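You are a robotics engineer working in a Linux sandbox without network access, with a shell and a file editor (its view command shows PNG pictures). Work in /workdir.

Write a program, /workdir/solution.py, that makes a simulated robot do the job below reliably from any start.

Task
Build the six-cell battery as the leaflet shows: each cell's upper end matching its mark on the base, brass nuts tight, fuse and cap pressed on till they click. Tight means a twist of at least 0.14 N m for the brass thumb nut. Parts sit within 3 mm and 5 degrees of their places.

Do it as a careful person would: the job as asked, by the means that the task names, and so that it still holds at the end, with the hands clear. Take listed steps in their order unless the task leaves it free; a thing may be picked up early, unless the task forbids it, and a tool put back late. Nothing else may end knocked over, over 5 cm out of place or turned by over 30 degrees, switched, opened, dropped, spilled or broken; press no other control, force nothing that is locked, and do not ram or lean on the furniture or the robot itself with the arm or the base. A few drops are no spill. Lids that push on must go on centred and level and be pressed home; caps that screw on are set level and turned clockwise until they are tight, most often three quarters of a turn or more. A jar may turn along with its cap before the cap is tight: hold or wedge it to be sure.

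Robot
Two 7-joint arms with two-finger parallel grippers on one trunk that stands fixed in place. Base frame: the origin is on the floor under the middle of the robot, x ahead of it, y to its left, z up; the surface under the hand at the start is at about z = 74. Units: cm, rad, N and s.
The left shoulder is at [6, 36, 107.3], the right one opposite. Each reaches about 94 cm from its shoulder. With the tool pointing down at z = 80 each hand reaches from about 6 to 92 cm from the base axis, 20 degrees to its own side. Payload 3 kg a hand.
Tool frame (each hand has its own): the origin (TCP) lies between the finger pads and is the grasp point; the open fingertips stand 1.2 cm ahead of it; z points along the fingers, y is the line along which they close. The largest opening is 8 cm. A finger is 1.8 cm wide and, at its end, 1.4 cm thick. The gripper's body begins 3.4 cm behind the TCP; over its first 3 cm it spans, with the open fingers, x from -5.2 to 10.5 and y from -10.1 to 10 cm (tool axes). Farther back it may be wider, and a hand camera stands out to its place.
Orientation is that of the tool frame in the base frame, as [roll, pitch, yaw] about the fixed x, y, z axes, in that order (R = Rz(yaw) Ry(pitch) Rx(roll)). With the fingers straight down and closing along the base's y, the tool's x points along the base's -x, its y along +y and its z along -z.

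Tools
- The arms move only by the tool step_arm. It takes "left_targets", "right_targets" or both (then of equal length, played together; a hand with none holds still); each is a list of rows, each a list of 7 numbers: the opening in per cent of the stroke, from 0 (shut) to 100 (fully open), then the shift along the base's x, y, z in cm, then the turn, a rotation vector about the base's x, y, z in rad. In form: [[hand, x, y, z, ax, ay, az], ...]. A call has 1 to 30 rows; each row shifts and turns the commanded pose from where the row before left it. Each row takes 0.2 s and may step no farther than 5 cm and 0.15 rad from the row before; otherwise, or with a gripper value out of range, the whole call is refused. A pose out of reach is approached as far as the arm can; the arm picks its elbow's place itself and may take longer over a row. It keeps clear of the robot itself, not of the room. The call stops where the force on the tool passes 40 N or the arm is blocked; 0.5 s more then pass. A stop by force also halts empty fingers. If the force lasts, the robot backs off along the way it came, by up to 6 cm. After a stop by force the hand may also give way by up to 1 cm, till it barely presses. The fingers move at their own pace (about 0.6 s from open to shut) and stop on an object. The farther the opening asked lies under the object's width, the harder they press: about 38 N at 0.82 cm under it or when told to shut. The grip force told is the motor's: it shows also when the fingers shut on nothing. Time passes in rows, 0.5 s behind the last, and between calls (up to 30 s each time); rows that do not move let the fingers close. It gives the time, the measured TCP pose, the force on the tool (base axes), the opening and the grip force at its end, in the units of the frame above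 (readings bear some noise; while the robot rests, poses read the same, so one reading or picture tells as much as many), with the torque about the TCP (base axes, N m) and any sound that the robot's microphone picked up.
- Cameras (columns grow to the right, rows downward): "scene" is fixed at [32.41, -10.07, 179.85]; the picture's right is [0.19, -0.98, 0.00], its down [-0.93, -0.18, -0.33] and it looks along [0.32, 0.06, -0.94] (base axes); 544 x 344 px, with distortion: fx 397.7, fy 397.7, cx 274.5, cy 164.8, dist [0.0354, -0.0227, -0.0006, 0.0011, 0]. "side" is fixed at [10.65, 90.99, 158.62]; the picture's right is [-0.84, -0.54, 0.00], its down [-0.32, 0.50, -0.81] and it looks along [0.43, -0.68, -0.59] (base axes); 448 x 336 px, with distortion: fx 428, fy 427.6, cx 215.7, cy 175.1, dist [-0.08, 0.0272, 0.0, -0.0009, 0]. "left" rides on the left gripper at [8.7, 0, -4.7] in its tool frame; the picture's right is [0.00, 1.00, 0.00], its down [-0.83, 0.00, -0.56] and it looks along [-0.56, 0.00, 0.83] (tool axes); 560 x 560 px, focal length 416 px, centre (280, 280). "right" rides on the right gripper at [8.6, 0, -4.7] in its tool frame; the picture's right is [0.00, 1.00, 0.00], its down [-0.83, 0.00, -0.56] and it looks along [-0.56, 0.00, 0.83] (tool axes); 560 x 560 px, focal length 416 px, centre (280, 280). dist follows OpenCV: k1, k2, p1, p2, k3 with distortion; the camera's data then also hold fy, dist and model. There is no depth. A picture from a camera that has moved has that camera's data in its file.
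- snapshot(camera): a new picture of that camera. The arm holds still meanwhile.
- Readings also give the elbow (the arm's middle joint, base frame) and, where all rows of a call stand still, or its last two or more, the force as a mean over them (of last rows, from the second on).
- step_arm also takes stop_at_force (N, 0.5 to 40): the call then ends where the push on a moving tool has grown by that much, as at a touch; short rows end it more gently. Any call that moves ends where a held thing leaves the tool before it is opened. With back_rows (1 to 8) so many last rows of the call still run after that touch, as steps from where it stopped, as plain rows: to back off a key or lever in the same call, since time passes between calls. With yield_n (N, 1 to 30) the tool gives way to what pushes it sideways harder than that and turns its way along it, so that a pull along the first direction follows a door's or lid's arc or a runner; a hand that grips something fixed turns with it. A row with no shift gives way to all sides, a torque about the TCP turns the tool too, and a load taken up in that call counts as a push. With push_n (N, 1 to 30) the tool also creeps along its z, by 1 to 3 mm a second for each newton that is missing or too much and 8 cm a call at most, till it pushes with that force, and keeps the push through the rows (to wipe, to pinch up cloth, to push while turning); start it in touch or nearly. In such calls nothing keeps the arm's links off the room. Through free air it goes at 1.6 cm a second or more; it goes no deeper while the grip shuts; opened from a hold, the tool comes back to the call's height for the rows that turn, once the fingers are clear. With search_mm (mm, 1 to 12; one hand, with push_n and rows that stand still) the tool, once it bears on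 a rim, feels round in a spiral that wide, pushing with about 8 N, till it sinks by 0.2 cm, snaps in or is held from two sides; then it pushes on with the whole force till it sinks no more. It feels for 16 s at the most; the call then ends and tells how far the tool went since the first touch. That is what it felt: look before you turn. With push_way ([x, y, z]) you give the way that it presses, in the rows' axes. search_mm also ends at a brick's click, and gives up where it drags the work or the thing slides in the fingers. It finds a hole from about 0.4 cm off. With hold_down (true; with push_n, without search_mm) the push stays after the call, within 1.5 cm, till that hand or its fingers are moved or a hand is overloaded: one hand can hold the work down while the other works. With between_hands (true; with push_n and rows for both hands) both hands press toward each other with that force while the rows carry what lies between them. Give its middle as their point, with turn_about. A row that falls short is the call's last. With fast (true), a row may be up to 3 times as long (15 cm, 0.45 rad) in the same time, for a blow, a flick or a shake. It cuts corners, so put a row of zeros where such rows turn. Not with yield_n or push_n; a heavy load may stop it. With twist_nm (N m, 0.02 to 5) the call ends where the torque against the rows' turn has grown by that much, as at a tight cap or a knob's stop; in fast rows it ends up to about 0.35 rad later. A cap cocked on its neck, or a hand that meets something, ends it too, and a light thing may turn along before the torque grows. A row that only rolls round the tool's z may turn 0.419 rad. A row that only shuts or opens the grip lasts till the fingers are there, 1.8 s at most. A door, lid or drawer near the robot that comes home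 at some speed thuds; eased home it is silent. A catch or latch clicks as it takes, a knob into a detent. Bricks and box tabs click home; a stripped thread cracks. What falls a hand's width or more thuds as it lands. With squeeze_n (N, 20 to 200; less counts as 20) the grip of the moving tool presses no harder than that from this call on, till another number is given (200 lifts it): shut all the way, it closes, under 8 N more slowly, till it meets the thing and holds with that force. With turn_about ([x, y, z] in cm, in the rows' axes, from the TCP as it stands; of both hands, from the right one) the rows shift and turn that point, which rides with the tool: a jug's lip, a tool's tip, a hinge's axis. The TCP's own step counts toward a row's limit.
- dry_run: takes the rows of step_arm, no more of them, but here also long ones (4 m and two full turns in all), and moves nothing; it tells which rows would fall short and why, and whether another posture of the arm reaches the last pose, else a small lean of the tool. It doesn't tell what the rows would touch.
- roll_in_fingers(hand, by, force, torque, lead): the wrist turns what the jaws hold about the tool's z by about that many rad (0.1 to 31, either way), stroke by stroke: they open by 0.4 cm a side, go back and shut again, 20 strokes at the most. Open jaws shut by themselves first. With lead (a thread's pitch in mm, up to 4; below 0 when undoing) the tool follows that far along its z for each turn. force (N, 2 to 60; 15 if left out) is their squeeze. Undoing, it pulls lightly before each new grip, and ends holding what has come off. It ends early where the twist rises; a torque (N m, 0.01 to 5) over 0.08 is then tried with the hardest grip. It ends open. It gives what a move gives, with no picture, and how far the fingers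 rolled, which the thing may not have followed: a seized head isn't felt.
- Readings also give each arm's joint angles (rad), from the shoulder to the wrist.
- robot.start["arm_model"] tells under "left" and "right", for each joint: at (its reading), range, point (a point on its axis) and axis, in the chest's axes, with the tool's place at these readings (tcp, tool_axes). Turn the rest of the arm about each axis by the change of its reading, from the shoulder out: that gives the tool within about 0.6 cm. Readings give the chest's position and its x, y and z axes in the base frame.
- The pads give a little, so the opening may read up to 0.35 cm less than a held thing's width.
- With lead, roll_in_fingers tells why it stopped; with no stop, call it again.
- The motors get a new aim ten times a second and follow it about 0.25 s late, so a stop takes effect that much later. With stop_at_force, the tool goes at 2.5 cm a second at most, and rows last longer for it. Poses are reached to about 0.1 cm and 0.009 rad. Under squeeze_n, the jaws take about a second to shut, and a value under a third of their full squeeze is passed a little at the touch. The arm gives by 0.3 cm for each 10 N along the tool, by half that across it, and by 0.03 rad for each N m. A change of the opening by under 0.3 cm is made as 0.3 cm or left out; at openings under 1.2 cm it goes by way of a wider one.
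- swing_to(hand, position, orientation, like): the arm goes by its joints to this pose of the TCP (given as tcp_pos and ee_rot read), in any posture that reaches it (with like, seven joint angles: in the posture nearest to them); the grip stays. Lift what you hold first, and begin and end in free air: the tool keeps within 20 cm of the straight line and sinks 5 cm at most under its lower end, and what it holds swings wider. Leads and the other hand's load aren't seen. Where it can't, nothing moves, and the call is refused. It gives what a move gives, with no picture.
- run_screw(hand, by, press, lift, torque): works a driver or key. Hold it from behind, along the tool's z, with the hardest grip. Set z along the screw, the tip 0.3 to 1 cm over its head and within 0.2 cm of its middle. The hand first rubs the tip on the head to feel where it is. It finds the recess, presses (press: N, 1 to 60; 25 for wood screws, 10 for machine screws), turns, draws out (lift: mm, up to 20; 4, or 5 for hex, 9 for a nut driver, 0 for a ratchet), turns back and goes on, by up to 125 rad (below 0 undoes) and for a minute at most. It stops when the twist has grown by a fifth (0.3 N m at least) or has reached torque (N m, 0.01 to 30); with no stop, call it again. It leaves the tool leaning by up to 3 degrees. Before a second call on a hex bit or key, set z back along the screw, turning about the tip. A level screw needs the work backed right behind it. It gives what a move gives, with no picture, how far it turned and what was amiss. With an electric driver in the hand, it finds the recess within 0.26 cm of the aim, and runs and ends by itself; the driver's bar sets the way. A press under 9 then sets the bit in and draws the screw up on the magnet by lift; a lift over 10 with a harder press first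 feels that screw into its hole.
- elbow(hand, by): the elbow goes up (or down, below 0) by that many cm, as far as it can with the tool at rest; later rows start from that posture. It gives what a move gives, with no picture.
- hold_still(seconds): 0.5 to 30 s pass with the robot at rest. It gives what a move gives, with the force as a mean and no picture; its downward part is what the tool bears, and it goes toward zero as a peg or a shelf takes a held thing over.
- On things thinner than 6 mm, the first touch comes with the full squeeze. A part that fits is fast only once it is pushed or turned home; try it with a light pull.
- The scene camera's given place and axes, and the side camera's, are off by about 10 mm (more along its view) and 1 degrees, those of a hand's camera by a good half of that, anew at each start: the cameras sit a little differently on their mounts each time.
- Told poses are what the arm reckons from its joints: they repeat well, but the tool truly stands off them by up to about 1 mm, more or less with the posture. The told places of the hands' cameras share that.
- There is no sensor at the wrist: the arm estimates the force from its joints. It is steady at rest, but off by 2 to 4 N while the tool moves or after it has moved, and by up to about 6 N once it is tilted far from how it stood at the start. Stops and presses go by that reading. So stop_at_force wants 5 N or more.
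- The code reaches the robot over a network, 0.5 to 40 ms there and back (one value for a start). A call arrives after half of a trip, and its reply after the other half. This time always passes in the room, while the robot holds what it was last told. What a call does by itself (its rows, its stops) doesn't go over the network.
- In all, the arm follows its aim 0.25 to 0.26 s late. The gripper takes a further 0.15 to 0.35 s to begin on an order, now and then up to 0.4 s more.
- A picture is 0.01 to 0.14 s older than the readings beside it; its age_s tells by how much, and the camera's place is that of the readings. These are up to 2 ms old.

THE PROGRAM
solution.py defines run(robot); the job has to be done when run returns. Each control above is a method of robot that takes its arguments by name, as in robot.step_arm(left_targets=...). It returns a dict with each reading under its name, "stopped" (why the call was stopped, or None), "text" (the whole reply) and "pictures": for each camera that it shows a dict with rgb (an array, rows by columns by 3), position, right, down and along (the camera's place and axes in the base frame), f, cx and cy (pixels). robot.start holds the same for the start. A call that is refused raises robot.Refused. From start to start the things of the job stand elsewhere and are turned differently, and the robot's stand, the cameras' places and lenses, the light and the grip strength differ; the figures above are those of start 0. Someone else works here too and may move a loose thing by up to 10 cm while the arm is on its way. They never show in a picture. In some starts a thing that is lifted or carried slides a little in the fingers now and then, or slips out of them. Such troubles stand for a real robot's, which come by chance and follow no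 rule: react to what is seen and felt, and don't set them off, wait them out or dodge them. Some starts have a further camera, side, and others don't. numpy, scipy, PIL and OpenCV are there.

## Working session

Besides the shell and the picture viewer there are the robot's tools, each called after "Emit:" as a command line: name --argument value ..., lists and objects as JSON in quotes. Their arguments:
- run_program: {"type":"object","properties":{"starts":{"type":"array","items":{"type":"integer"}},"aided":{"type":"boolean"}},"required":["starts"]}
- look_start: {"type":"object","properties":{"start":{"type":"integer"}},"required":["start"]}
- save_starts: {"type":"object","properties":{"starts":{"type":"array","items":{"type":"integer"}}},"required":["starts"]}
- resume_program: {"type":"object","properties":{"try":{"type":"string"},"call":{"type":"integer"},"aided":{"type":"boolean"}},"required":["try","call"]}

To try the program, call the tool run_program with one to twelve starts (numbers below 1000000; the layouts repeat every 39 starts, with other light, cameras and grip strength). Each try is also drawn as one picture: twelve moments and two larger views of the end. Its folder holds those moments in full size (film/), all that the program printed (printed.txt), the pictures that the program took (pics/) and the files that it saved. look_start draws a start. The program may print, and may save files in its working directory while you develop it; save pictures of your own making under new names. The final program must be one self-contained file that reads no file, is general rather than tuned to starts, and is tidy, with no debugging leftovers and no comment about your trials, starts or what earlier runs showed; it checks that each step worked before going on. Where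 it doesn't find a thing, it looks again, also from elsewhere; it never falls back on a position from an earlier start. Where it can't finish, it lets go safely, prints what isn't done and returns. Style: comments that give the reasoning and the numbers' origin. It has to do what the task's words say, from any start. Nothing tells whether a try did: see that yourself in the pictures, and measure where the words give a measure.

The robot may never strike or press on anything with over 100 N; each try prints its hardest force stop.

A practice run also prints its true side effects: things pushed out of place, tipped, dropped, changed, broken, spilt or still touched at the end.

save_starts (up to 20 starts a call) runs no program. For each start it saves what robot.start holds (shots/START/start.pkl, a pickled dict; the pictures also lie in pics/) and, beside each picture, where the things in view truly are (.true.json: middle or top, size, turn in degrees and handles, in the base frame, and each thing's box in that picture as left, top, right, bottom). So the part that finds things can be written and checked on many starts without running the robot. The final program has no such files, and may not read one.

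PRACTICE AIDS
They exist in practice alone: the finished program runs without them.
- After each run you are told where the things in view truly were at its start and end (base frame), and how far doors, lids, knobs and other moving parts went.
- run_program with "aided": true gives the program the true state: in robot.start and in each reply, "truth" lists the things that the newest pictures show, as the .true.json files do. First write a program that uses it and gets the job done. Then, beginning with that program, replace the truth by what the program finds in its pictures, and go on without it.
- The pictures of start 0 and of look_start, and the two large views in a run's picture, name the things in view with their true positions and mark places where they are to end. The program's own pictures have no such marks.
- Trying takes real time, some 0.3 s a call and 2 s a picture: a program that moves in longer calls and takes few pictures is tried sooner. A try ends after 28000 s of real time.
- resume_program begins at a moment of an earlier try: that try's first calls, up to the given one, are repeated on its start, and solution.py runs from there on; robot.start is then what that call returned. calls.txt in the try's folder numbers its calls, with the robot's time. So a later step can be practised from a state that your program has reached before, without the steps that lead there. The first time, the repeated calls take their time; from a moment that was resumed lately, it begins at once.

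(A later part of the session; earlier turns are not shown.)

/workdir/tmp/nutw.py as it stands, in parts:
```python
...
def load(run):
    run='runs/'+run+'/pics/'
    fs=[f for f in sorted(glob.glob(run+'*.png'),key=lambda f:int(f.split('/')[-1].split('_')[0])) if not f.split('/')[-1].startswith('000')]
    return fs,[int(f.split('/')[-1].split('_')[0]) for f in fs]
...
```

Emit:
run_program --starts '[299,419,420,421,422,423,424,425,426,427,428]'

```text
start 299: the program ran to its end; ended at 1327 s after 1107 calls; force stops 0; side effects: none; picture: runs/068_start299/film.png
truly, at the start (base frame, cm): battery base middle [39.3, -7.4, 79.4], turned -71.0 degrees; link strip middle [58.2, 22.2, 75.7], turned -90.0 degrees; black cell holder middle [66.0, 1.1, 74.6], turned -82.0 degrees; grey cell holder middle [49.2, 26.7, 74.9], turned 90.0 degrees; contact board middle [79.2, 27.2, 75.6], turned -93.0 degrees; battery cover middle [64.2, 22.2, 75.9], turned -90.0 degrees; lithium cell middle [48.2, -15.2, 77.5], turned -124.0 degrees; lithium cell middle [68.8, -20.5, 78.1], turned -95.0 degrees; lithium cell middle [76.2, -7.1, 77.5], turned 47.0 degrees; lithium cell middle [74.4, -15.7, 78.1], turned -95.0 degrees; lithium cell middle [56.3, -0.8, 77.5], turned 92.0 degrees; lithium cell middle [68.4, -25.7, 78.1], turned -95.0 degrees; brass thumb nut middle [71.7, -4.1, 74.6], turned -97.0 degrees; brass thumb nut middle [49.8, 9.8, 74.6], turned 6.0 degrees; purple fuse middle [67.7, -35.6, 74.4], turned 145.0 degrees; red socket cap middle [74.5, 2.3, 74.8], turned 54.0 degrees
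truly, at the end (base frame, cm): battery base middle [38.5, -6.3, 79.4], turned -87.0 degrees; link strip middle [38.5, -6.3, 75.3], turned -87.0 degrees; black cell holder middle [38.5, -6.3, 76.2], turned -87.0 degrees; grey cell holder middle [38.5, -6.2, 82.2], turned 93.0 degrees; contact board middle [38.5, -6.3, 83.8], turned -87.0 degrees; battery cover middle [38.5, -6.3, 83.5], turned -87.0 degrees; lithium cell middle [38.6, -9.8, 79.1], turned -75.0 degrees; lithium cell middle [38.3, -2.6, 79.1], turned -62.0 degrees; lithium cell middle [38.4, -5.1, 79.1], turned 93.0 degrees; lithium cell middle [38.8, -12.2, 79.1], turned -61.0 degrees; lithium cell middle [38.2, -0.3, 79.1], turned 109.0 degrees; lithium cell middle [38.5, -7.4, 79.1], turned -63.0 degrees; brass thumb nut middle [38.0, 1.9, 84.6], turned -98.0 degrees; brass thumb nut middle [39.0, -14.5, 84.6], turned 62.0 degrees; purple fuse middle [38.7, -9.5, 84.9], turned 93.0 degrees; red socket cap middle [38.3, -2.3, 84.9], turned -86.0 degrees
Looking again, as the nut is not where it was.
The battery is built.

start 419: the program ran to its end; ended at 1378 s after 1119 calls; force stops 0; side effects: none; picture: runs/068_start419/film.png
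truly, at the start (base frame, cm): battery base middle [66.6, 12.4, 79.4], turned 8.0 degrees; link strip middle [57.7, 31.8, 75.7], turned -92.0 degrees; black cell holder middle [40.8, 19.4, 74.6], turned 57.0 degrees; grey cell holder middle [39.2, 38.3, 74.6], turned -52.0 degrees; contact board middle [73.4, 34.1, 76.2], turned -118.0 degrees; battery cover middle [63.7, 31.6, 75.9], turned -92.0 degrees; lithium cell middle [55.9, 1.9, 77.5], turned 127.0 degrees; lithium cell middle [68.1, -12.6, 78.1], turned -98.0 degrees; lithium cell middle [74.2, 0.2, 77.5], turned -123.0 degrees; lithium cell middle [74.0, -8.2, 78.1], turned -98.0 degrees; lithium cell middle [48.7, 5.0, 77.5], turned 81.0 degrees; lithium cell middle [67.4, -17.8, 78.1], turned -98.0 degrees; brass thumb nut middle [42.6, -0.7, 74.6], turned 125.0 degrees; brass thumb nut middle [63.3, 1.5, 74.6], turned -124.0 degrees; purple fuse middle [38.9, -11.5, 74.4], turned 75.0 degrees; red socket cap middle [41.7, 4.8, 74.8], turned -138.0 degrees
truly, at the end (base frame, cm): battery base middle [57.5, 14.0, 79.4], turned -36.0 degrees; link strip middle [57.4, 14.0, 75.3], turned -37.0 degrees; black cell holder middle [57.4, 14.0, 76.2], turned 144.0 degrees; grey cell holder middle [57.4, 14.0, 82.2], turned -36.0 degrees; contact board middle [57.4, 14.0, 83.8], turned -36.0 degrees; battery cover middle [57.4, 14.0, 83.5], turned -36.0 degrees; lithium cell middle [56.5, 14.7, 79.1], turned -163.0 degrees; lithium cell middle [58.4, 13.3, 79.1], turned -14.0 degrees; lithium cell middle [60.3, 11.9, 79.1], turned -54.0 degrees; lithium cell middle [62.2, 10.4, 79.1], turned -15.0 degrees; lithium cell middle [52.6, 17.5, 79.1], turned 119.0 degrees; lithium cell middle [54.5, 16.1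, 79.1], turned -15.0 degrees; brass thumb nut middle [64.1, 9.1, 84.6], turned -178.0 degrees; brass thumb nut middle [50.9, 18.8, 84.6], turned -56.0 degrees; purple fuse middle [60.1, 12.1, 85.0], turned 144.0 degrees; red socket cap middle [54.2, 16.4, 84.9], turned 144.0 degrees
Looking again, as the grey holder is no longer where it was.
The battery is built.

start 420: the program ran to its end; ended at 2507 s after 1801 calls; force stops 0; side effects: none; picture: runs/068_start420/film.png
truly, at the start (base frame, cm): battery base middle [46.6, 9.7, 79.4], turned 55.0 degrees; link strip middle [75.1, 10.2, 74.3], turned 53.0 degrees; black cell holder middle [75.2, 32.2, 76.0], turned -90.0 degrees; grey cell holder middle [51.8, 37.5, 75.0], turned 125.0 degrees; contact board middle [81.2, 32.2, 76.4], turned -90.0 degrees; battery cover middle [69.2, 32.2, 75.9], turned -90.0 degrees; lithium cell middle [82.4, -11.4, 77.5], turned 162.0 degrees; lithium cell middle [72.9, -10.5, 78.1], turned -90.0 degrees; lithium cell middle [74.1, -26.1, 77.5], turned -73.0 degrees; lithium cell middle [78.1, -5.3, 78.1], turned -90.0 degrees; lithium cell middle [63.8, 12.6, 77.5], turned -139.0 degrees; lithium cell middle [72.9, -15.7, 78.1], turned -90.0 degrees; brass thumb nut middle [48.3, -11.5, 74.6], turned 108.0 degrees; brass thumb nut middle [84.5, 3.0, 74.6], turned -151.0 degrees; purple fuse middle [50.6, -3.7, 74.4], turned 38.0 degrees; red socket cap middle [58.3, -4.1, 75.4], turned 0.0 degrees
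truly, at the end (base frame, cm): battery base middle [58.7, 6.4, 76.1], turned 103.0 degrees; link strip middle [54.7, 5.5, 76.6], turned 103.0 degrees; black cell holder middle [55.6, 5.7, 76.4], turned -77.0 degrees; grey cell holder middle [61.4, 7.0, 75.8], turned 103.0 degrees; contact board middle [63.0, 7.3, 75.6], turned 103.0 degrees; battery cover middle [62.7, 7.3, 75.7], turned 103.0 degrees; lithium cell middle [57.6, 9.8, 76.1], turned 110.0 degrees; lithium cell middle [58.2, 7.5, 76.1], turned 99.0 degrees; lithium cell middle [59.8, 0.4, 76.1], turned -83.0 degrees; lithium cell middle [57.1, 12.1, 76.1], turned 101.0 degrees; lithium cell middle [58.7, 5.1, 76.0], turned -51.0 degrees; lithium cell middle [59.2, 2.8, 76.0], turned 99.0 degrees; brass thumb nut middle [61.9, 15.5, 75.6], turned -70.0 degrees; brass thumb nut middle [65.6, -0.5, 75.6], turned 110.0 degrees; purple fuse middle [50.6, -3.7, 74.4], turned 38.0 degrees; red socket cap middle [58.5, -4.1, 75.4], turned 0.0 degrees
Looking again, as the cover slipped out of the fingers.
Looking again, as the nut is not where it was.
Looking again, as the base was not found.
Looking again, as the base was not found.
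Looking again, as the base was not found.
Looking again, as the base was not found.
Looking again, as the base was not found.
Looking again, as the base was not found.
Looking again, as the base was not found.
Looking again, as the base was not found.
Looking again, as the base was not found.
Looking again, as the base was not found.
Looking again, as the base was not found.
Looking again, as the base was not found.
Looking again, as the base was not found.
Looking again, as the base was not found.
Looking again, as the base was not found.
Looking again, as the base was not found.
Looking again, as the base was not found.
Looking again, as the base was not found.
Stopped because the base was not found. Not done: fuse, cap, tightening the nuts.

start 421: the program ran to its end; ended at 1593 s after 1332 calls; force stops 0; side effects: none; picture: runs/068_start421/film.png
truly, at the start (base frame, cm): battery base middle [66.9, 5.7, 79.4], turned -90.0 degrees; link strip middle [63.2, 27.2, 75.7], turned -90.0 degrees; black cell holder middle [75.2, 27.2, 76.0], turned -90.0 degrees; grey cell holder middle [48.4, 10.3, 74.6], turned -20.0 degrees; contact board middle [81.2, 27.2, 76.4], turned -90.0 degrees; battery cover middle [51.0, 28.4, 74.5], turned 91.0 degrees; lithium cell middle [50.1, -9.3, 77.5], turned 84.0 degrees; lithium cell middle [74.4, -14.1, 78.1], turned -105.0 degrees; lithium cell middle [75.4, 11.7, 77.5], turned -65.0 degrees; lithium cell middle [80.8, -10.4, 78.1], turned -105.0 degrees; lithium cell middle [80.0, 4.5, 77.5], turned 100.0 degrees; lithium cell middle [73.1, -19.1, 78.1], turned -105.0 degrees; brass thumb nut middle [77.6, -0.5, 74.6], turned -169.0 degrees; brass thumb nut middle [47.8, 2.8, 74.6], turned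 18.0 degrees; purple fuse middle [54.6, -1.6, 74.4], turned -50.0 degrees; red socket cap middle [73.4, 5.8, 74.8], turned 170.0 degrees
truly, at the end (base frame, cm): battery base middle [68.1, 6.0, 79.4], turned -97.0 degrees; link strip middle [68.1, 5.9, 75.3], turned -97.0 degrees; black cell holder middle [68.1, 6.0, 76.2], turned -97.0 degrees; grey cell holder middle [68.1, 6.0, 82.2], turned -97.0 degrees; contact board middle [68.1, 6.0, 83.8], turned -97.0 degrees; battery cover middle [68.1, 6.0, 83.5], turned -97.0 degrees; lithium cell middle [68.9, 11.9, 79.1], turned 76.0 degrees; lithium cell middle [68.0, 4.8, 79.1], turned -83.0 degrees; lithium cell middle [68.3, 7.1, 79.1], turned -86.0 degrees; lithium cell middle [67.4, 0.1, 79.1], turned -82.0 degrees; lithium cell middle [67.7, 2.4, 79.1], turned 63.0 degrees; lithium cell middle [68.6, 9.5, 79.1], turned -81.0 degrees; brass thumb nut middle [69.1, 14.1, 84.6], turned 142.0 degrees; brass thumb nut middle [67.1, -2.2, 84.6], turned 64.0 degrees; purple fuse middle [67.7, 2.9, 85.0], turned 83.0 degrees; red socket cap middle [68.6, 10.0, 84.9], turned -97.0 degrees
Looking again, as the nut is no longer where it was.
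Looking again, as the nut is not where it was.
Looking again, as a nut did not come down on the cover.
The battery is built.

start 422: the program ran to its end; ended at 1213 s after 1023 calls; force stops 0; side effects: none; picture: runs/068_start422/film.png
truly, at the start (base frame, cm): battery base middle [58.9, 4.8, 79.4], turned -102.0 degrees; link strip middle [57.0, 26.4, 75.7], turned -88.0 degrees; black cell holder middle [69.0, 26.7, 76.0], turned -88.0 degrees; grey cell holder middle [39.2, 17.0, 74.6], turned -8.0 degrees; contact board middle [75.5, 32.3, 76.3], turned -103.0 degrees; battery cover middle [62.8, 32.2, 75.8], turned 99.0 degrees; lithium cell middle [67.2, -7.8, 77.5], turned -179.0 degrees; lithium cell middle [70.2, -18.8, 78.1], turned -90.0 degrees; lithium cell middle [68.2, -29.5, 77.5], turned -92.0 degrees; lithium cell middle [75.4, -13.6, 78.1], turned -90.0 degrees; lithium cell middle [66.7, 9.4, 77.5], turned -66.0 degrees; lithium cell middle [70.2, -24.0, 78.1], turned -90.0 degrees; brass thumb nut middle [57.8, -29.1, 74.8], turned -80.0 degrees; brass thumb nut middle [43.3, 1.0, 74.6], turned 177.0 degrees; purple fuse middle [44.3, -17.5, 74.4], turned 150.0 degrees; red socket cap middle [48.2, 2.9, 74.8], turned -25.0 degrees
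truly, at the end (base frame, cm): battery base middle [58.8, 4.7, 79.4], turned -113.0 degrees; link strip middle [58.8, 4.6, 75.3], turned -113.0 degrees; black cell holder middle [58.9, 4.7, 76.2], turned -113.0 degrees; grey cell holder middle [58.9, 4.7, 82.2], turned -113.0 degrees; contact board middle [58.9, 4.7, 83.8], turned -113.0 degrees; battery cover middle [58.9, 4.7, 83.5], turned -113.0 degrees; lithium cell middle [59.4, 5.8, 79.1], turned 160.0 degrees; lithium cell middle [56.5, -0.8, 79.1], turned -82.0 degrees; lithium cell middle [61.3, 10.2, 79.1], turned -71.0 degrees; lithium cell middle [60.3, 8.1, 79.1], turned -81.0 degrees; lithium cell middle [57.5, 1.5, 79.1], turned -103.0 degrees; lithium cell middle [58.4, 3.6, 79.1], turned -82.0 degrees; brass thumb nut middle [62.1, 12.2, 84.6], turned 57.0 degrees; brass thumb nut middle [55.6, -2.9, 84.6], turned -164.0 degrees; purple fuse middle [57.6, 1.7, 84.9], turned 67.0 degrees; red socket cap middle [60.5, 8.4, 85.1], turned -113.0 degrees
Looking again, as the fingers did not get hold of the nut.
The battery is built.

start 423: the program ran to its end; ended at 1172 s after 997 calls; force stops 0; side effects: none; picture: runs/068_start423/film.png
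truly, at the start (base frame, cm): battery base middle [63.0, 0.0, 79.4], turned -90.0 degrees; link strip middle [45.3, -3.1, 74.3], turned 9.0 degrees; black cell holder middle [69.2, 6.1, 75.3], turned -92.0 degrees; grey cell holder middle [44.6, 18.3, 75.0], turned 15.0 degrees; contact board middle [75.7, 22.2, 76.4], turned -89.0 degrees; battery cover middle [53.8, 27.4, 75.7], turned -167.0 degrees; lithium cell middle [53.4, 2.7, 77.5], turned 159.0 degrees; lithium cell middle [71.3, -19.3, 78.1], turned -86.0 degrees; lithium cell middle [74.1, -7.1, 77.5], turned -180.0 degrees; lithium cell middle [76.1, -13.8, 78.1], turned -86.0 degrees; lithium cell middle [74.3, -1.3, 77.5], turned 169.0 degrees; lithium cell middle [71.6, -24.5, 78.1], turned -86.0 degrees; brass thumb nut middle [68.4, -32.1, 74.6], turned -142.0 degrees; brass thumb nut middle [39.0, -17.0, 74.6], turned 111.0 degrees; purple fuse middle [45.6, -17.2, 74.4], turned -168.0 degrees; red socket cap middle [41.8, -29.2, 74.8], turned -20.0 degrees
truly, at the end (base frame, cm): battery base middle [61.7, 0.8, 79.4], turned -113.0 degrees; link strip middle [61.8, 0.8, 75.3], turned 67.0 degrees; black cell holder middle [61.8, 0.8, 76.2], turned -113.0 degrees; grey cell holder middle [61.8, 0.8, 82.2], turned 67.0 degrees; contact board middle [61.8, 0.8, 83.8], turned -113.0 degrees; battery cover middle [61.8, 0.8, 83.5], turned -113.0 degrees; lithium cell middle [62.3, 1.9, 79.1], turned 137.0 degrees; lithium cell middle [61.4, -0.3, 79.1], turned -79.0 degrees; lithium cell middle [64.1, 6.3, 79.1], turned 171.0 degrees; lithium cell middle [63.2, 4.1, 79.1], turned -79.0 degrees; lithium cell middle [60.4, -2.5, 79.1], turned -169.0 degrees; lithium cell middle [59.5, -4.7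, 79.1], turned -79.0 degrees; brass thumb nut middle [58.5, -6.7, 84.6], turned -91.0 degrees; brass thumb nut middle [65.0, 8.3, 84.6], turned 82.0 degrees; purple fuse middle [60.5, -2.1, 84.9], turned 67.0 degrees; red socket cap middle [63.3, 4.5, 84.9], turned 68.0 degrees
The battery is built.

start 424: the program ran to its end; ended at 1409 s after 1186 calls; force stops 0; side effects: none; picture: runs/068_start424/film.png
truly, at the start (base frame, cm): battery base middle [64.3, 15.4, 79.4], turned 0.0 degrees; link strip middle [58.2, 37.2, 75.7], turned -90.0 degrees; black cell holder middle [70.2, 37.2, 76.0], turned -90.0 degrees; grey cell holder middle [46.4, 21.0, 74.6], turned 94.0 degrees; contact board middle [76.2, 37.2, 76.4], turned -90.0 degrees; battery cover middle [64.2, 37.2, 75.9], turned -90.0 degrees; lithium cell middle [55.8, 22.4, 77.5], turned 76.0 degrees; lithium cell middle [69.2, -2.6, 78.1], turned -93.0 degrees; lithium cell middle [59.5, 7.6, 77.5], turned -121.0 degrees; lithium cell middle [74.7, 2.3, 78.1], turned -93.0 degrees; lithium cell middle [69.1, -14.7, 77.5], turned -165.0 degrees; lithium cell middle [68.9, -7.8, 78.1], turned -93.0 degrees; brass thumb nut middle [77.2, -16.3, 74.6], turned -100.0 degrees; brass thumb nut middle [35.8, 10.4, 74.6], turned -2.0 degrees; purple fuse middle [64.6, 22.3, 74.4], turned 126.0 degrees; red socket cap middle [52.7, -5.7, 75.4], turned 41.0 degrees
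truly, at the end (base frame, cm): battery base middle [38.9, 0.6, 79.4], turned 11.0 degrees; link strip middle [38.9, 0.6, 75.3], turned -169.0 degrees; black cell holder middle [38.8, 0.7, 76.2], turned -169.0 degrees; grey cell holder middle [38.8, 0.6, 82.2], turned 11.0 degrees; contact board middle [38.8, 0.6, 83.8], turned 11.0 degrees; battery cover middle [38.9, 0.6, 83.5], turned 11.0 degrees; lithium cell middle [32.9, -0.5, 79.1], turned -33.0 degrees; lithium cell middle [35.3, 0.0, 79.1], turned 173.0 degrees; lithium cell middle [37.6, 0.5, 79.1], turned 145.0 degrees; lithium cell middle [40.0, 0.9, 79.1], turned 173.0 degrees; lithium cell middle [42.3, 1.4, 79.1], turned -35.0 degrees; lithium cell middle [44.7, 1.8, 79.1], turned 173.0 degrees; brass thumb nut middle [30.8, -1.0, 84.6], turned -96.0 degrees; brass thumb nut middle [46.9, 2.2, 84.6], turned -33.0 degrees; purple fuse middle [42.0, 1.3, 84.9], turned -169.0 degrees; red socket cap middle [34.9, -0.1, 84.9], turned 11.0 degrees
Looking again, as the battery is no longer where it was.
Looking again, as a nut did not come down on the cover.
The battery is built.

start 425: the program ran to its end; ended at 1392 s after 1147 calls; force stops 0; side effects: none; picture: runs/068_start425/film.png
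truly, at the start (base frame, cm): battery base middle [74.0, -5.3, 79.4], turned -86.0 degrees; link strip middle [55.3, 9.8, 74.3], turned -98.0 degrees; black cell holder middle [80.2, 16.9, 76.0], turned -92.0 degrees; grey cell holder middle [62.2, 17.6, 76.0], turned -92.0 degrees; contact board middle [86.2, 16.7, 76.4], turned -92.0 degrees; battery cover middle [71.4, 21.3, 75.7], turned -87.0 degrees; lithium cell middle [51.3, -8.9, 77.5], turned -90.0 degrees; lithium cell middle [78.3, -26.6, 78.1], turned -94.0 degrees; lithium cell middle [83.1, -15.3, 77.5], turned -45.0 degrees; lithium cell middle [83.8, -21.7, 78.1], turned -94.0 degrees; lithium cell middle [63.8, -6.6, 77.5], turned 123.0 degrees; lithium cell middle [78.0, -31.7, 78.1], turned -94.0 degrees; brass thumb nut middle [60.7, -0.2, 74.6], turned 91.0 degrees; brass thumb nut middle [83.4, -0.6, 74.6], turned -37.0 degrees; purple fuse middle [54.0, -15.7, 75.0], turned 124.0 degrees; red socket cap middle [91.8, -34.5, 74.8], turned 107.0 degrees
truly, at the end (base frame, cm): battery base middle [45.6, 7.7, 79.4], turned -89.0 degrees; link strip middle [45.7, 7.7, 75.3], turned -89.0 degrees; black cell holder middle [45.6, 7.8, 76.2], turned -89.0 degrees; grey cell holder middle [45.6, 7.8, 82.2], turned -89.0 degrees; contact board middle [45.6, 7.7, 83.8], turned -89.0 degrees; battery cover middle [45.6, 7.7, 83.5], turned -89.0 degrees; lithium cell middle [45.6, 9.0, 79.1], turned -73.0 degrees; lithium cell middle [45.7, 6.6, 79.1], turned -62.0 degrees; lithium cell middle [45.7, 4.1, 79.1], turned 16.0 degrees; lithium cell middle [45.8, 1.8, 79.1], turned -62.0 degrees; lithium cell middle [45.5, 13.8, 79.1], turned 141.0 degrees; lithium cell middle [45.6, 11.4, 79.1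], turned -46.0 degrees; brass thumb nut middle [45.8, -0.5, 84.6], turned 119.0 degrees; brass thumb nut middle [45.4, 15.9, 84.6], turned -169.0 degrees; purple fuse middle [45.7, 4.5, 84.9], turned -89.0 degrees; red socket cap middle [45.5, 11.7, 84.9], turned -89.0 degrees
The battery is built.

start 426: the program ran to its end; ended at 3523 s after 2566 calls; force stops 0; side effects: none; picture: runs/068_start426/film.png
truly, at the start (base frame, cm): battery base middle [62.4, -1.3, 79.4], turned -95.0 degrees; link strip middle [57.1, 22.3, 75.7], turned -90.0 degrees; black cell holder middle [69.1, 22.4, 76.0], turned -90.0 degrees; grey cell holder middle [39.3, -0.4, 74.6], turned 153.0 degrees; contact board middle [75.1, 22.4, 76.4], turned -90.0 degrees; battery cover middle [63.1, 22.4, 75.9], turned -90.0 degrees; lithium cell middle [46.2, -10.5, 77.5], turned 89.0 degrees; lithium cell middle [68.6, -20.6, 78.1], turned -93.0 degrees; lithium cell middle [79.9, -24.5, 77.5], turned -46.0 degrees; lithium cell middle [74.1, -15.7, 78.1], turned -93.0 degrees; lithium cell middle [73.9, -2.3, 77.5], turned -17.0 degrees; lithium cell middle [68.4, -25.8, 78.1], turned -93.0 degrees; brass thumb nut middle [53.7, -4.9, 74.6], turned 130.0 degrees; brass thumb nut middle [51.0, 0.9, 74.6], turned -24.0 degrees; purple fuse middle [78.8, -5.7, 74.4], turned 29.0 degrees; red socket cap middle [71.4, -7.3, 74.8], turned 94.0 degrees
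truly, at the end (base frame, cm): battery base middle [62.5, -1.3, 79.4], turned -95.0 degrees; link strip middle [62.5, -1.2, 75.3], turned -95.0 degrees; black cell holder middle [62.5, -1.2, 76.2], turned -95.0 degrees; grey cell holder middle [62.5, -1.2, 82.2], turned 85.0 degrees; contact board middle [61.9, -2.2, 85.0], turned -98.0 degrees; battery cover middle [63.1, 22.4, 75.9], turned -90.0 degrees; lithium cell middle [62.2, -4.8, 79.1], turned 98.0 degrees; lithium cell middle [62.8, 2.4, 79.1], turned -68.0 degrees; lithium cell middle [62.9, 4.8, 79.1], turned -20.0 degrees; lithium cell middle [61.9, -7.2, 79.1], turned -69.0 degrees; lithium cell middle [62.6, 0.0, 79.1], turned -7.0 degrees; lithium cell middle [62.4, -2.4, 79.1], turned -68.0 degrees; brass thumb nut middle [53.7, -4.9, 74.6], turned 130.0 degrees; brass thumb nut middle [51.0, 0.9, 74.6], turned -24.0 degrees; purple fuse middle [78.8, -5.7, 74.4], turned 29.0 degrees; red socket cap middle [71.4, -7.3, 74.8], turned 94.0 degrees
Looking again, as the contact board slipped out of the fingers.
Looking again, as the contact board was not found.
Looking again, as the contact board was not found.
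Looking again, as the contact board was not found.
Looking again, as the contact board was not found.
Looking again, as the contact board was not found.
Looking again, as the contact board was not found.
Looking again, as the contact board was not found.
Looking again, as the contact board was not found.
Looking again, as the contact board was not found.
Looking again, as the contact board was not found.
Looking again, as the contact board was not found.
Looking again, as the contact board was not found.
Looking again, as the contact board was not found.
Looking again, as the contact board was not found.
Looking again, as the contact board was not found.
Looking again, as the contact board was not found.
Looking again, as the contact board was not found.
Looking again, as the contact board was not found.
Stopped because the contact board was not found. Not done: contact board, cover, nut, nut, fuse, cap, tightening the nuts.

start 427: the program ran to its end; ended at 1442 s after 1218 calls; force stops 1, the hardest at 40 N; side effects: none; picture: runs/068_start427/film.png
truly, at the start (base frame, cm): battery base middle [69.7, -1.8, 79.4], turned -156.0 degrees; link strip middle [53.6, 24.8, 75.7], turned 97.0 degrees; black cell holder middle [68.5, 20.0, 76.0], turned -81.0 degrees; grey cell holder middle [47.1, 18.9, 75.5], turned 82.0 degrees; contact board middle [79.4, 27.3, 75.9], turned -176.0 degrees; battery cover middle [62.6, 19.1, 75.9], turned -81.0 degrees; lithium cell middle [79.0, -15.2, 77.5], turned -165.0 degrees; lithium cell middle [66.7, -19.9, 78.1], turned -93.0 degrees; lithium cell middle [40.1, -8.5, 77.5], turned -21.0 degrees; lithium cell middle [72.2, -15.0, 78.1], turned -93.0 degrees; lithium cell middle [47.3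, -18.4, 77.5], turned -53.0 degrees; lithium cell middle [66.5, -25.1, 78.1], turned -93.0 degrees; brass thumb nut middle [79.6, -24.1, 74.6], turned 103.0 degrees; brass thumb nut middle [61.0, -26.1, 75.2], turned 96.0 degrees; purple fuse middle [71.6, -38.6, 74.4], turned -61.0 degrees; red socket cap middle [50.8, -3.0, 74.8], turned -41.0 degrees
truly, at the end (base frame, cm): battery base middle [62.7, -3.1, 79.4], turned -141.0 degrees; link strip middle [62.7, -3.2, 75.3], turned 39.0 degrees; black cell holder middle [62.8, -3.1, 76.2], turned -141.0 degrees; grey cell holder middle [62.8, -3.1, 82.2], turned 39.0 degrees; contact board middle [62.8, -3.1, 83.8], turned -141.0 degrees; battery cover middle [62.8, -3.1, 83.5], turned -141.0 degrees; lithium cell middle [60.0, -5.4, 79.1], turned -172.0 degrees; lithium cell middle [65.6, -0.7, 79.1], turned -114.0 degrees; lithium cell middle [63.7, -2.3, 79.1], turned -71.0 degrees; lithium cell middle [58.1, -6.9, 79.1], turned -114.0 degrees; lithium cell middle [67.4, 0.8, 79.1], turned -87.0 degrees; lithium cell middle [61.9, -3.8, 79.1], turned -114.0 degrees; brass thumb nut middle [56.4, -8.3, 84.6], turned -165.0 degrees; brass thumb nut middle [69.1, 2.1, 84.6], turned 52.0 degrees; purple fuse middle [60.3, -5.1, 84.9], turned 39.0 degrees; red socket cap middle [65.9, -0.5, 84.9], turned -142.0 degrees
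Looking again, as the nut is not where it was.
The battery is built.

start 428: the program ran to its end; ended at 5475 s after 4029 calls; force stops 1, the hardest at 40 N; side effects: whoop frame was pushed out of place; whoop pad was pushed out of place; pack small board was pushed out of place; picture: runs/068_start428/film.png
truly, at the start (base frame, cm): battery base middle [59.5, -3.9, 79.4], turned 173.0 degrees; link strip middle [58.2, 22.2, 75.7], turned -90.0 degrees; black cell holder middle [50.9, 15.8, 75.7], turned -107.0 degrees; grey cell holder middle [76.4, 2.3, 74.6], turned -83.0 degrees; contact board middle [72.5, 28.6, 76.4], turned 73.0 degrees; battery cover middle [64.2, 22.2, 75.9], turned -90.0 degrees; lithium cell middle [57.3, 2.8, 77.5], turned 63.0 degrees; lithium cell middle [68.2, -16.8, 78.1], turned -94.0 degrees; lithium cell middle [43.2, -13.8, 77.5], turned -156.0 degrees; lithium cell middle [73.7, -11.9, 78.1], turned -94.0 degrees; lithium cell middle [69.4, -28.3, 77.5], turned -51.0 degrees; lithium cell middle [67.9, -22.0, 78.1], turned -94.0 degrees; brass thumb nut middle [45.0, 8.8, 74.6], turned -155.0 degrees; brass thumb nut middle [50.3, -31.3, 74.6], turned -62.0 degrees; purple fuse middle [66.2, 6.0, 74.4], turned -46.0 degrees; red socket cap middle [45.9, -8.3, 74.8], turned 134.0 degrees
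truly, at the end (base frame, cm): battery base middle [59.6, -5.3, 79.4], turned 174.0 degrees; link strip middle [59.6, -5.3, 75.3], turned -6.0 degrees; black cell holder middle [59.6, -5.3, 76.2], turned -6.0 degrees; grey cell holder middle [59.6, -5.3, 82.9], turned -5.0 degrees; contact board middle [59.5, -5.3, 84.5], turned 174.0 degrees; battery cover middle [59.5, -5.3, 84.2], turned 174.0 degrees; lithium cell middle [65.5, -5.9, 79.1], turned 126.0 degrees; lithium cell middle [63.2, -5.6, 79.1], turned -160.0 degrees; lithium cell middle [60.8, -5.4, 79.1], turned 15.0 degrees; lithium cell middle [58.4, -5.2, 79.1], turned -174.0 degrees; lithium cell middle [56.0, -5.0, 79.1], turned -102.0 degrees; lithium cell middle [53.6, -4.7, 79.1], turned -159.0 degrees; brass thumb nut middle [51.4, -4.5, 84.6], turned 101.0 degrees; brass thumb nut middle [71.3, -11.5, 76.4], turned -148.0 degrees; purple fuse middle [66.2, 6.0, 74.4], turned -46.0 degrees; red socket cap middle [45.9, -8.3, 74.8], turned 134.0 degrees
Looking again, as the black holder slipped out of the fingers.
Looking again, as the plus cell slipped out of the fingers.
Looking again, as there is no way to take the plus cell.
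Looking again, as the nut slipped out of the fingers.
Looking again, as the nut slipped out of the fingers.
Looking again, as the fingers met something beside the nut.
Looking again, as the fingers met something beside the nut.
Looking again, as the fingers met something beside the nut.
Looking again, as the fingers met something beside the nut.
Looking again, as the fingers met something beside the nut.
Looking again, as the fingers met something beside the nut.
Looking again, as the nut slipped out of the fingers.
Looking again, as the fingers met something beside the nut.
Looking again, as the fingers did not get hold of the nut.
Looking again, as the fingers met something beside the nut.
Looking again, as the fingers met something beside the nut.
Looking again, as the fingers did not get hold of the nut.
Looking again, as the fingers met something beside the nut.
Looking again, as the fingers met something beside the nut.
Looking again, as the fingers met something beside the nut.
Looking again, as the fingers met something beside the nut.
Looking again, as the fingers met something beside the nut.
Looking again, as a nut was not seen on its post.
Looking again, as a nut was not seen on its post.
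Looking again, as a nut was not seen on its post.
Looking again, as a nut was not seen on its post.
Looking again, as a nut was not seen on its post.
Looking again, as a nut was not seen on its post.
Looking again, as a nut was not seen on its post.
Looking again, as a nut was not seen on its post.
Looking again, as a nut was not seen on its post.
Looking again, as a nut was not seen on its post.
Looking again, as a nut was not seen on its post.
Looking again, as a nut was not seen on its post.
Looking again, as a nut was not seen on its post.
Looking again, as a nut was not seen on its post.
Looking again, as a nut was not seen on its post.
Looking again, as a nut was not seen on its post.
Looking again, as a nut was not seen on its post.
Looking again, as a nut was not seen on its post.
Looking again, as a nut was not seen on its post.
Stopped because a nut was not seen on its post. Not done: fuse, cap, tightening the nuts.
```

```bash
cd /workdir; cmp solution.py old/final_7.py && echo is_final_7; timeout 20 python3 - <<'E'
import glob,json,numpy as np,cv2
a=-0.5975; Rc=np.array([[np.cos(a),0,np.sin(a)],[0,1,0],[-np.sin(a),0,np.cos(a)]])@np.array([[0,-1,0],[1,0,0],[0,0,1]])
def low(r):
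    fs=sorted(glob.glob(f'runs/068_start{r}/pics/*.json'),key=lambda f:int(f.split('/')[-1].split('_')[0]))[4:]
    out=[]
    for f in fs:
        j=json.load(open(f)); R=np.column_stack([j[k] for k in ('right','down','along')])@Rc.T
        z=(np.array(j['position'])-R@np.array([8.572,0,-4.748]))[2]
        if z<96: out.append((f,z))
    return out
def tile(f,t):
    i=cv2.resize(cv2.imread(f),(240,240),interpolation=cv2.INTER_AREA); cv2.putText(i,t,(3,14),0,0.45,(0,255,255),1); return i
L=[]
for r,n in ((420,32),(426,8)):
    for f,z in low(r)[-n:]: L.append(tile(f[:-4]+'png',f"{r} {f.split('/')[-1][:-5]} {z:.1f}"))
cv2.imwrite('pics/f.png',np.vstack([np.hstack(L[k:k+8]) for k in range(0,len(L),8)]))
E
```

```text
is_final_7
```

View /workdir/pics/f.png

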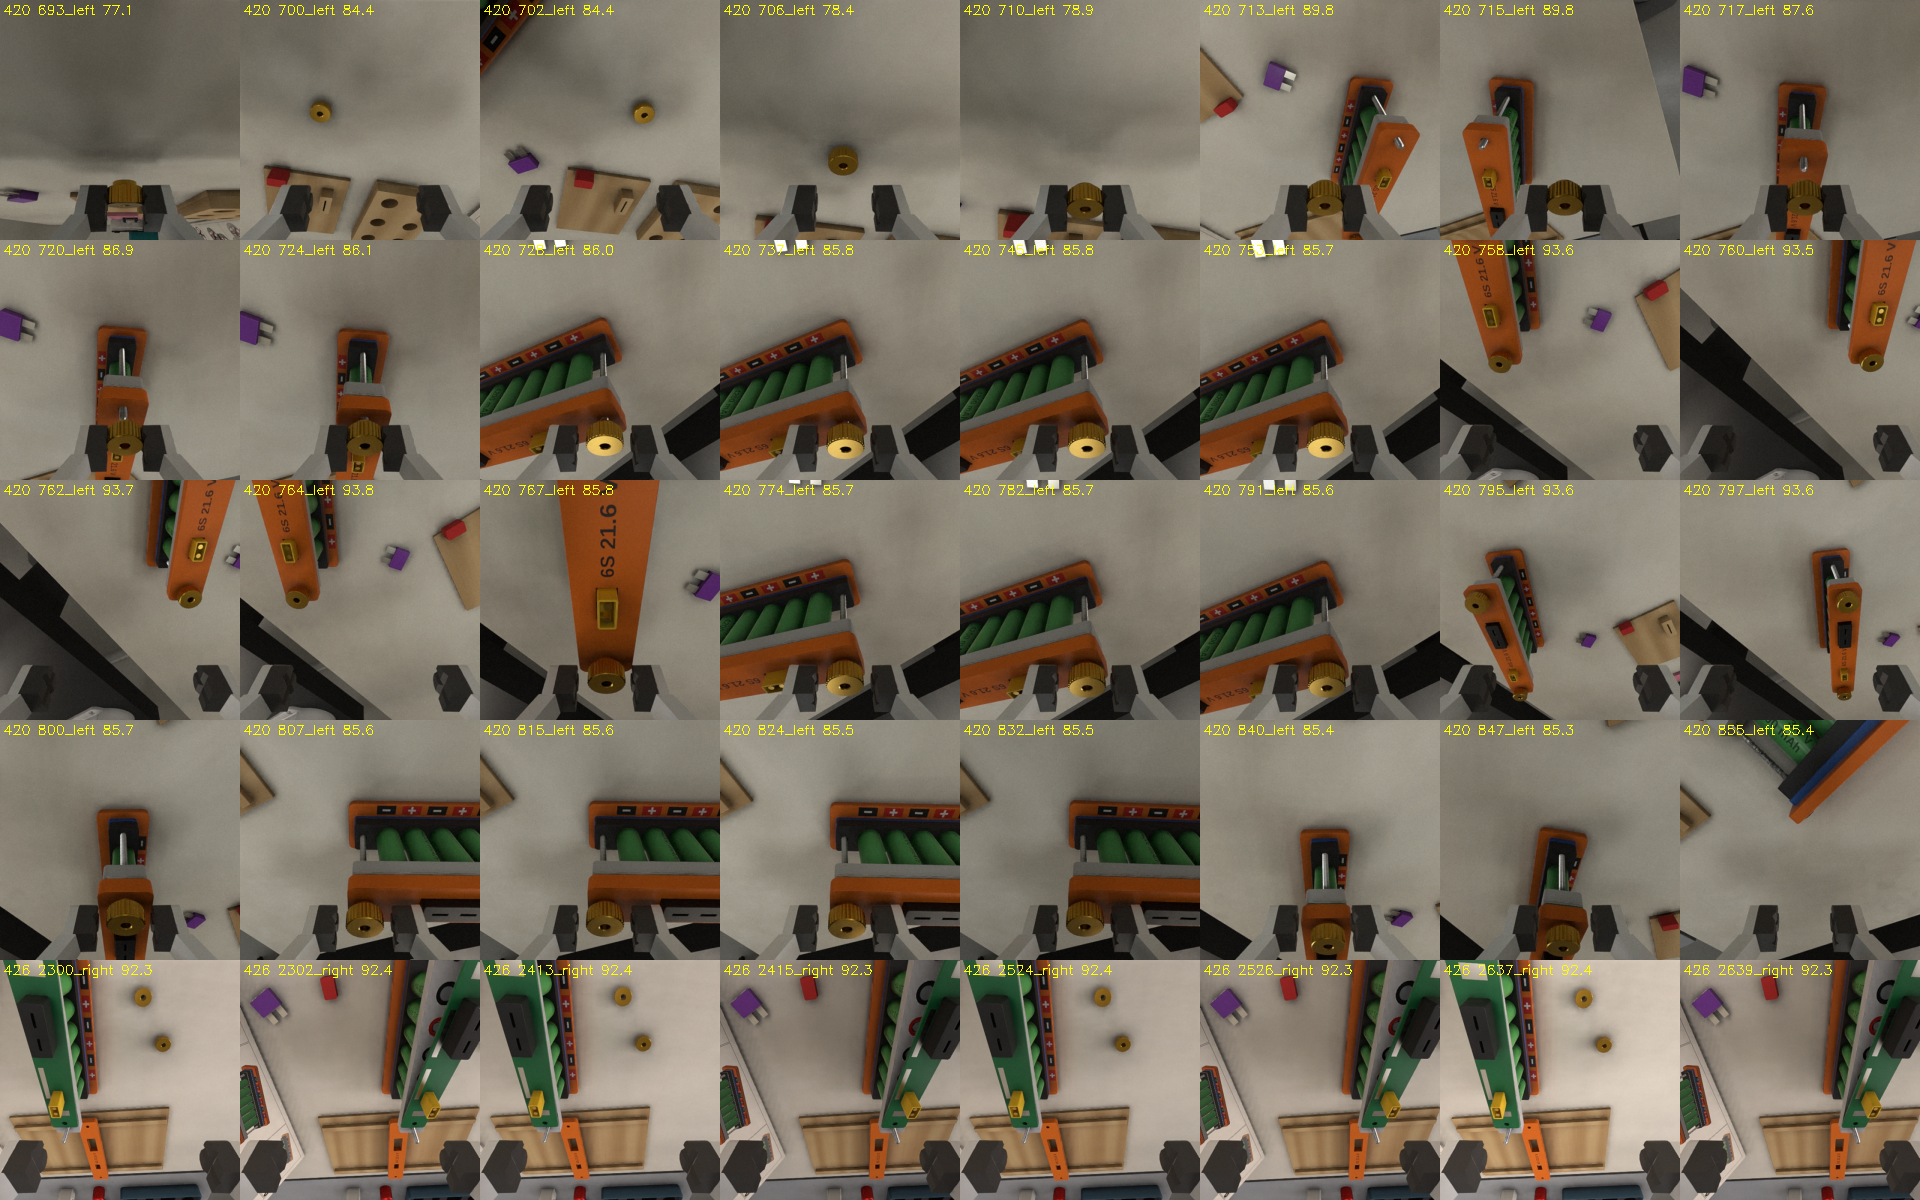

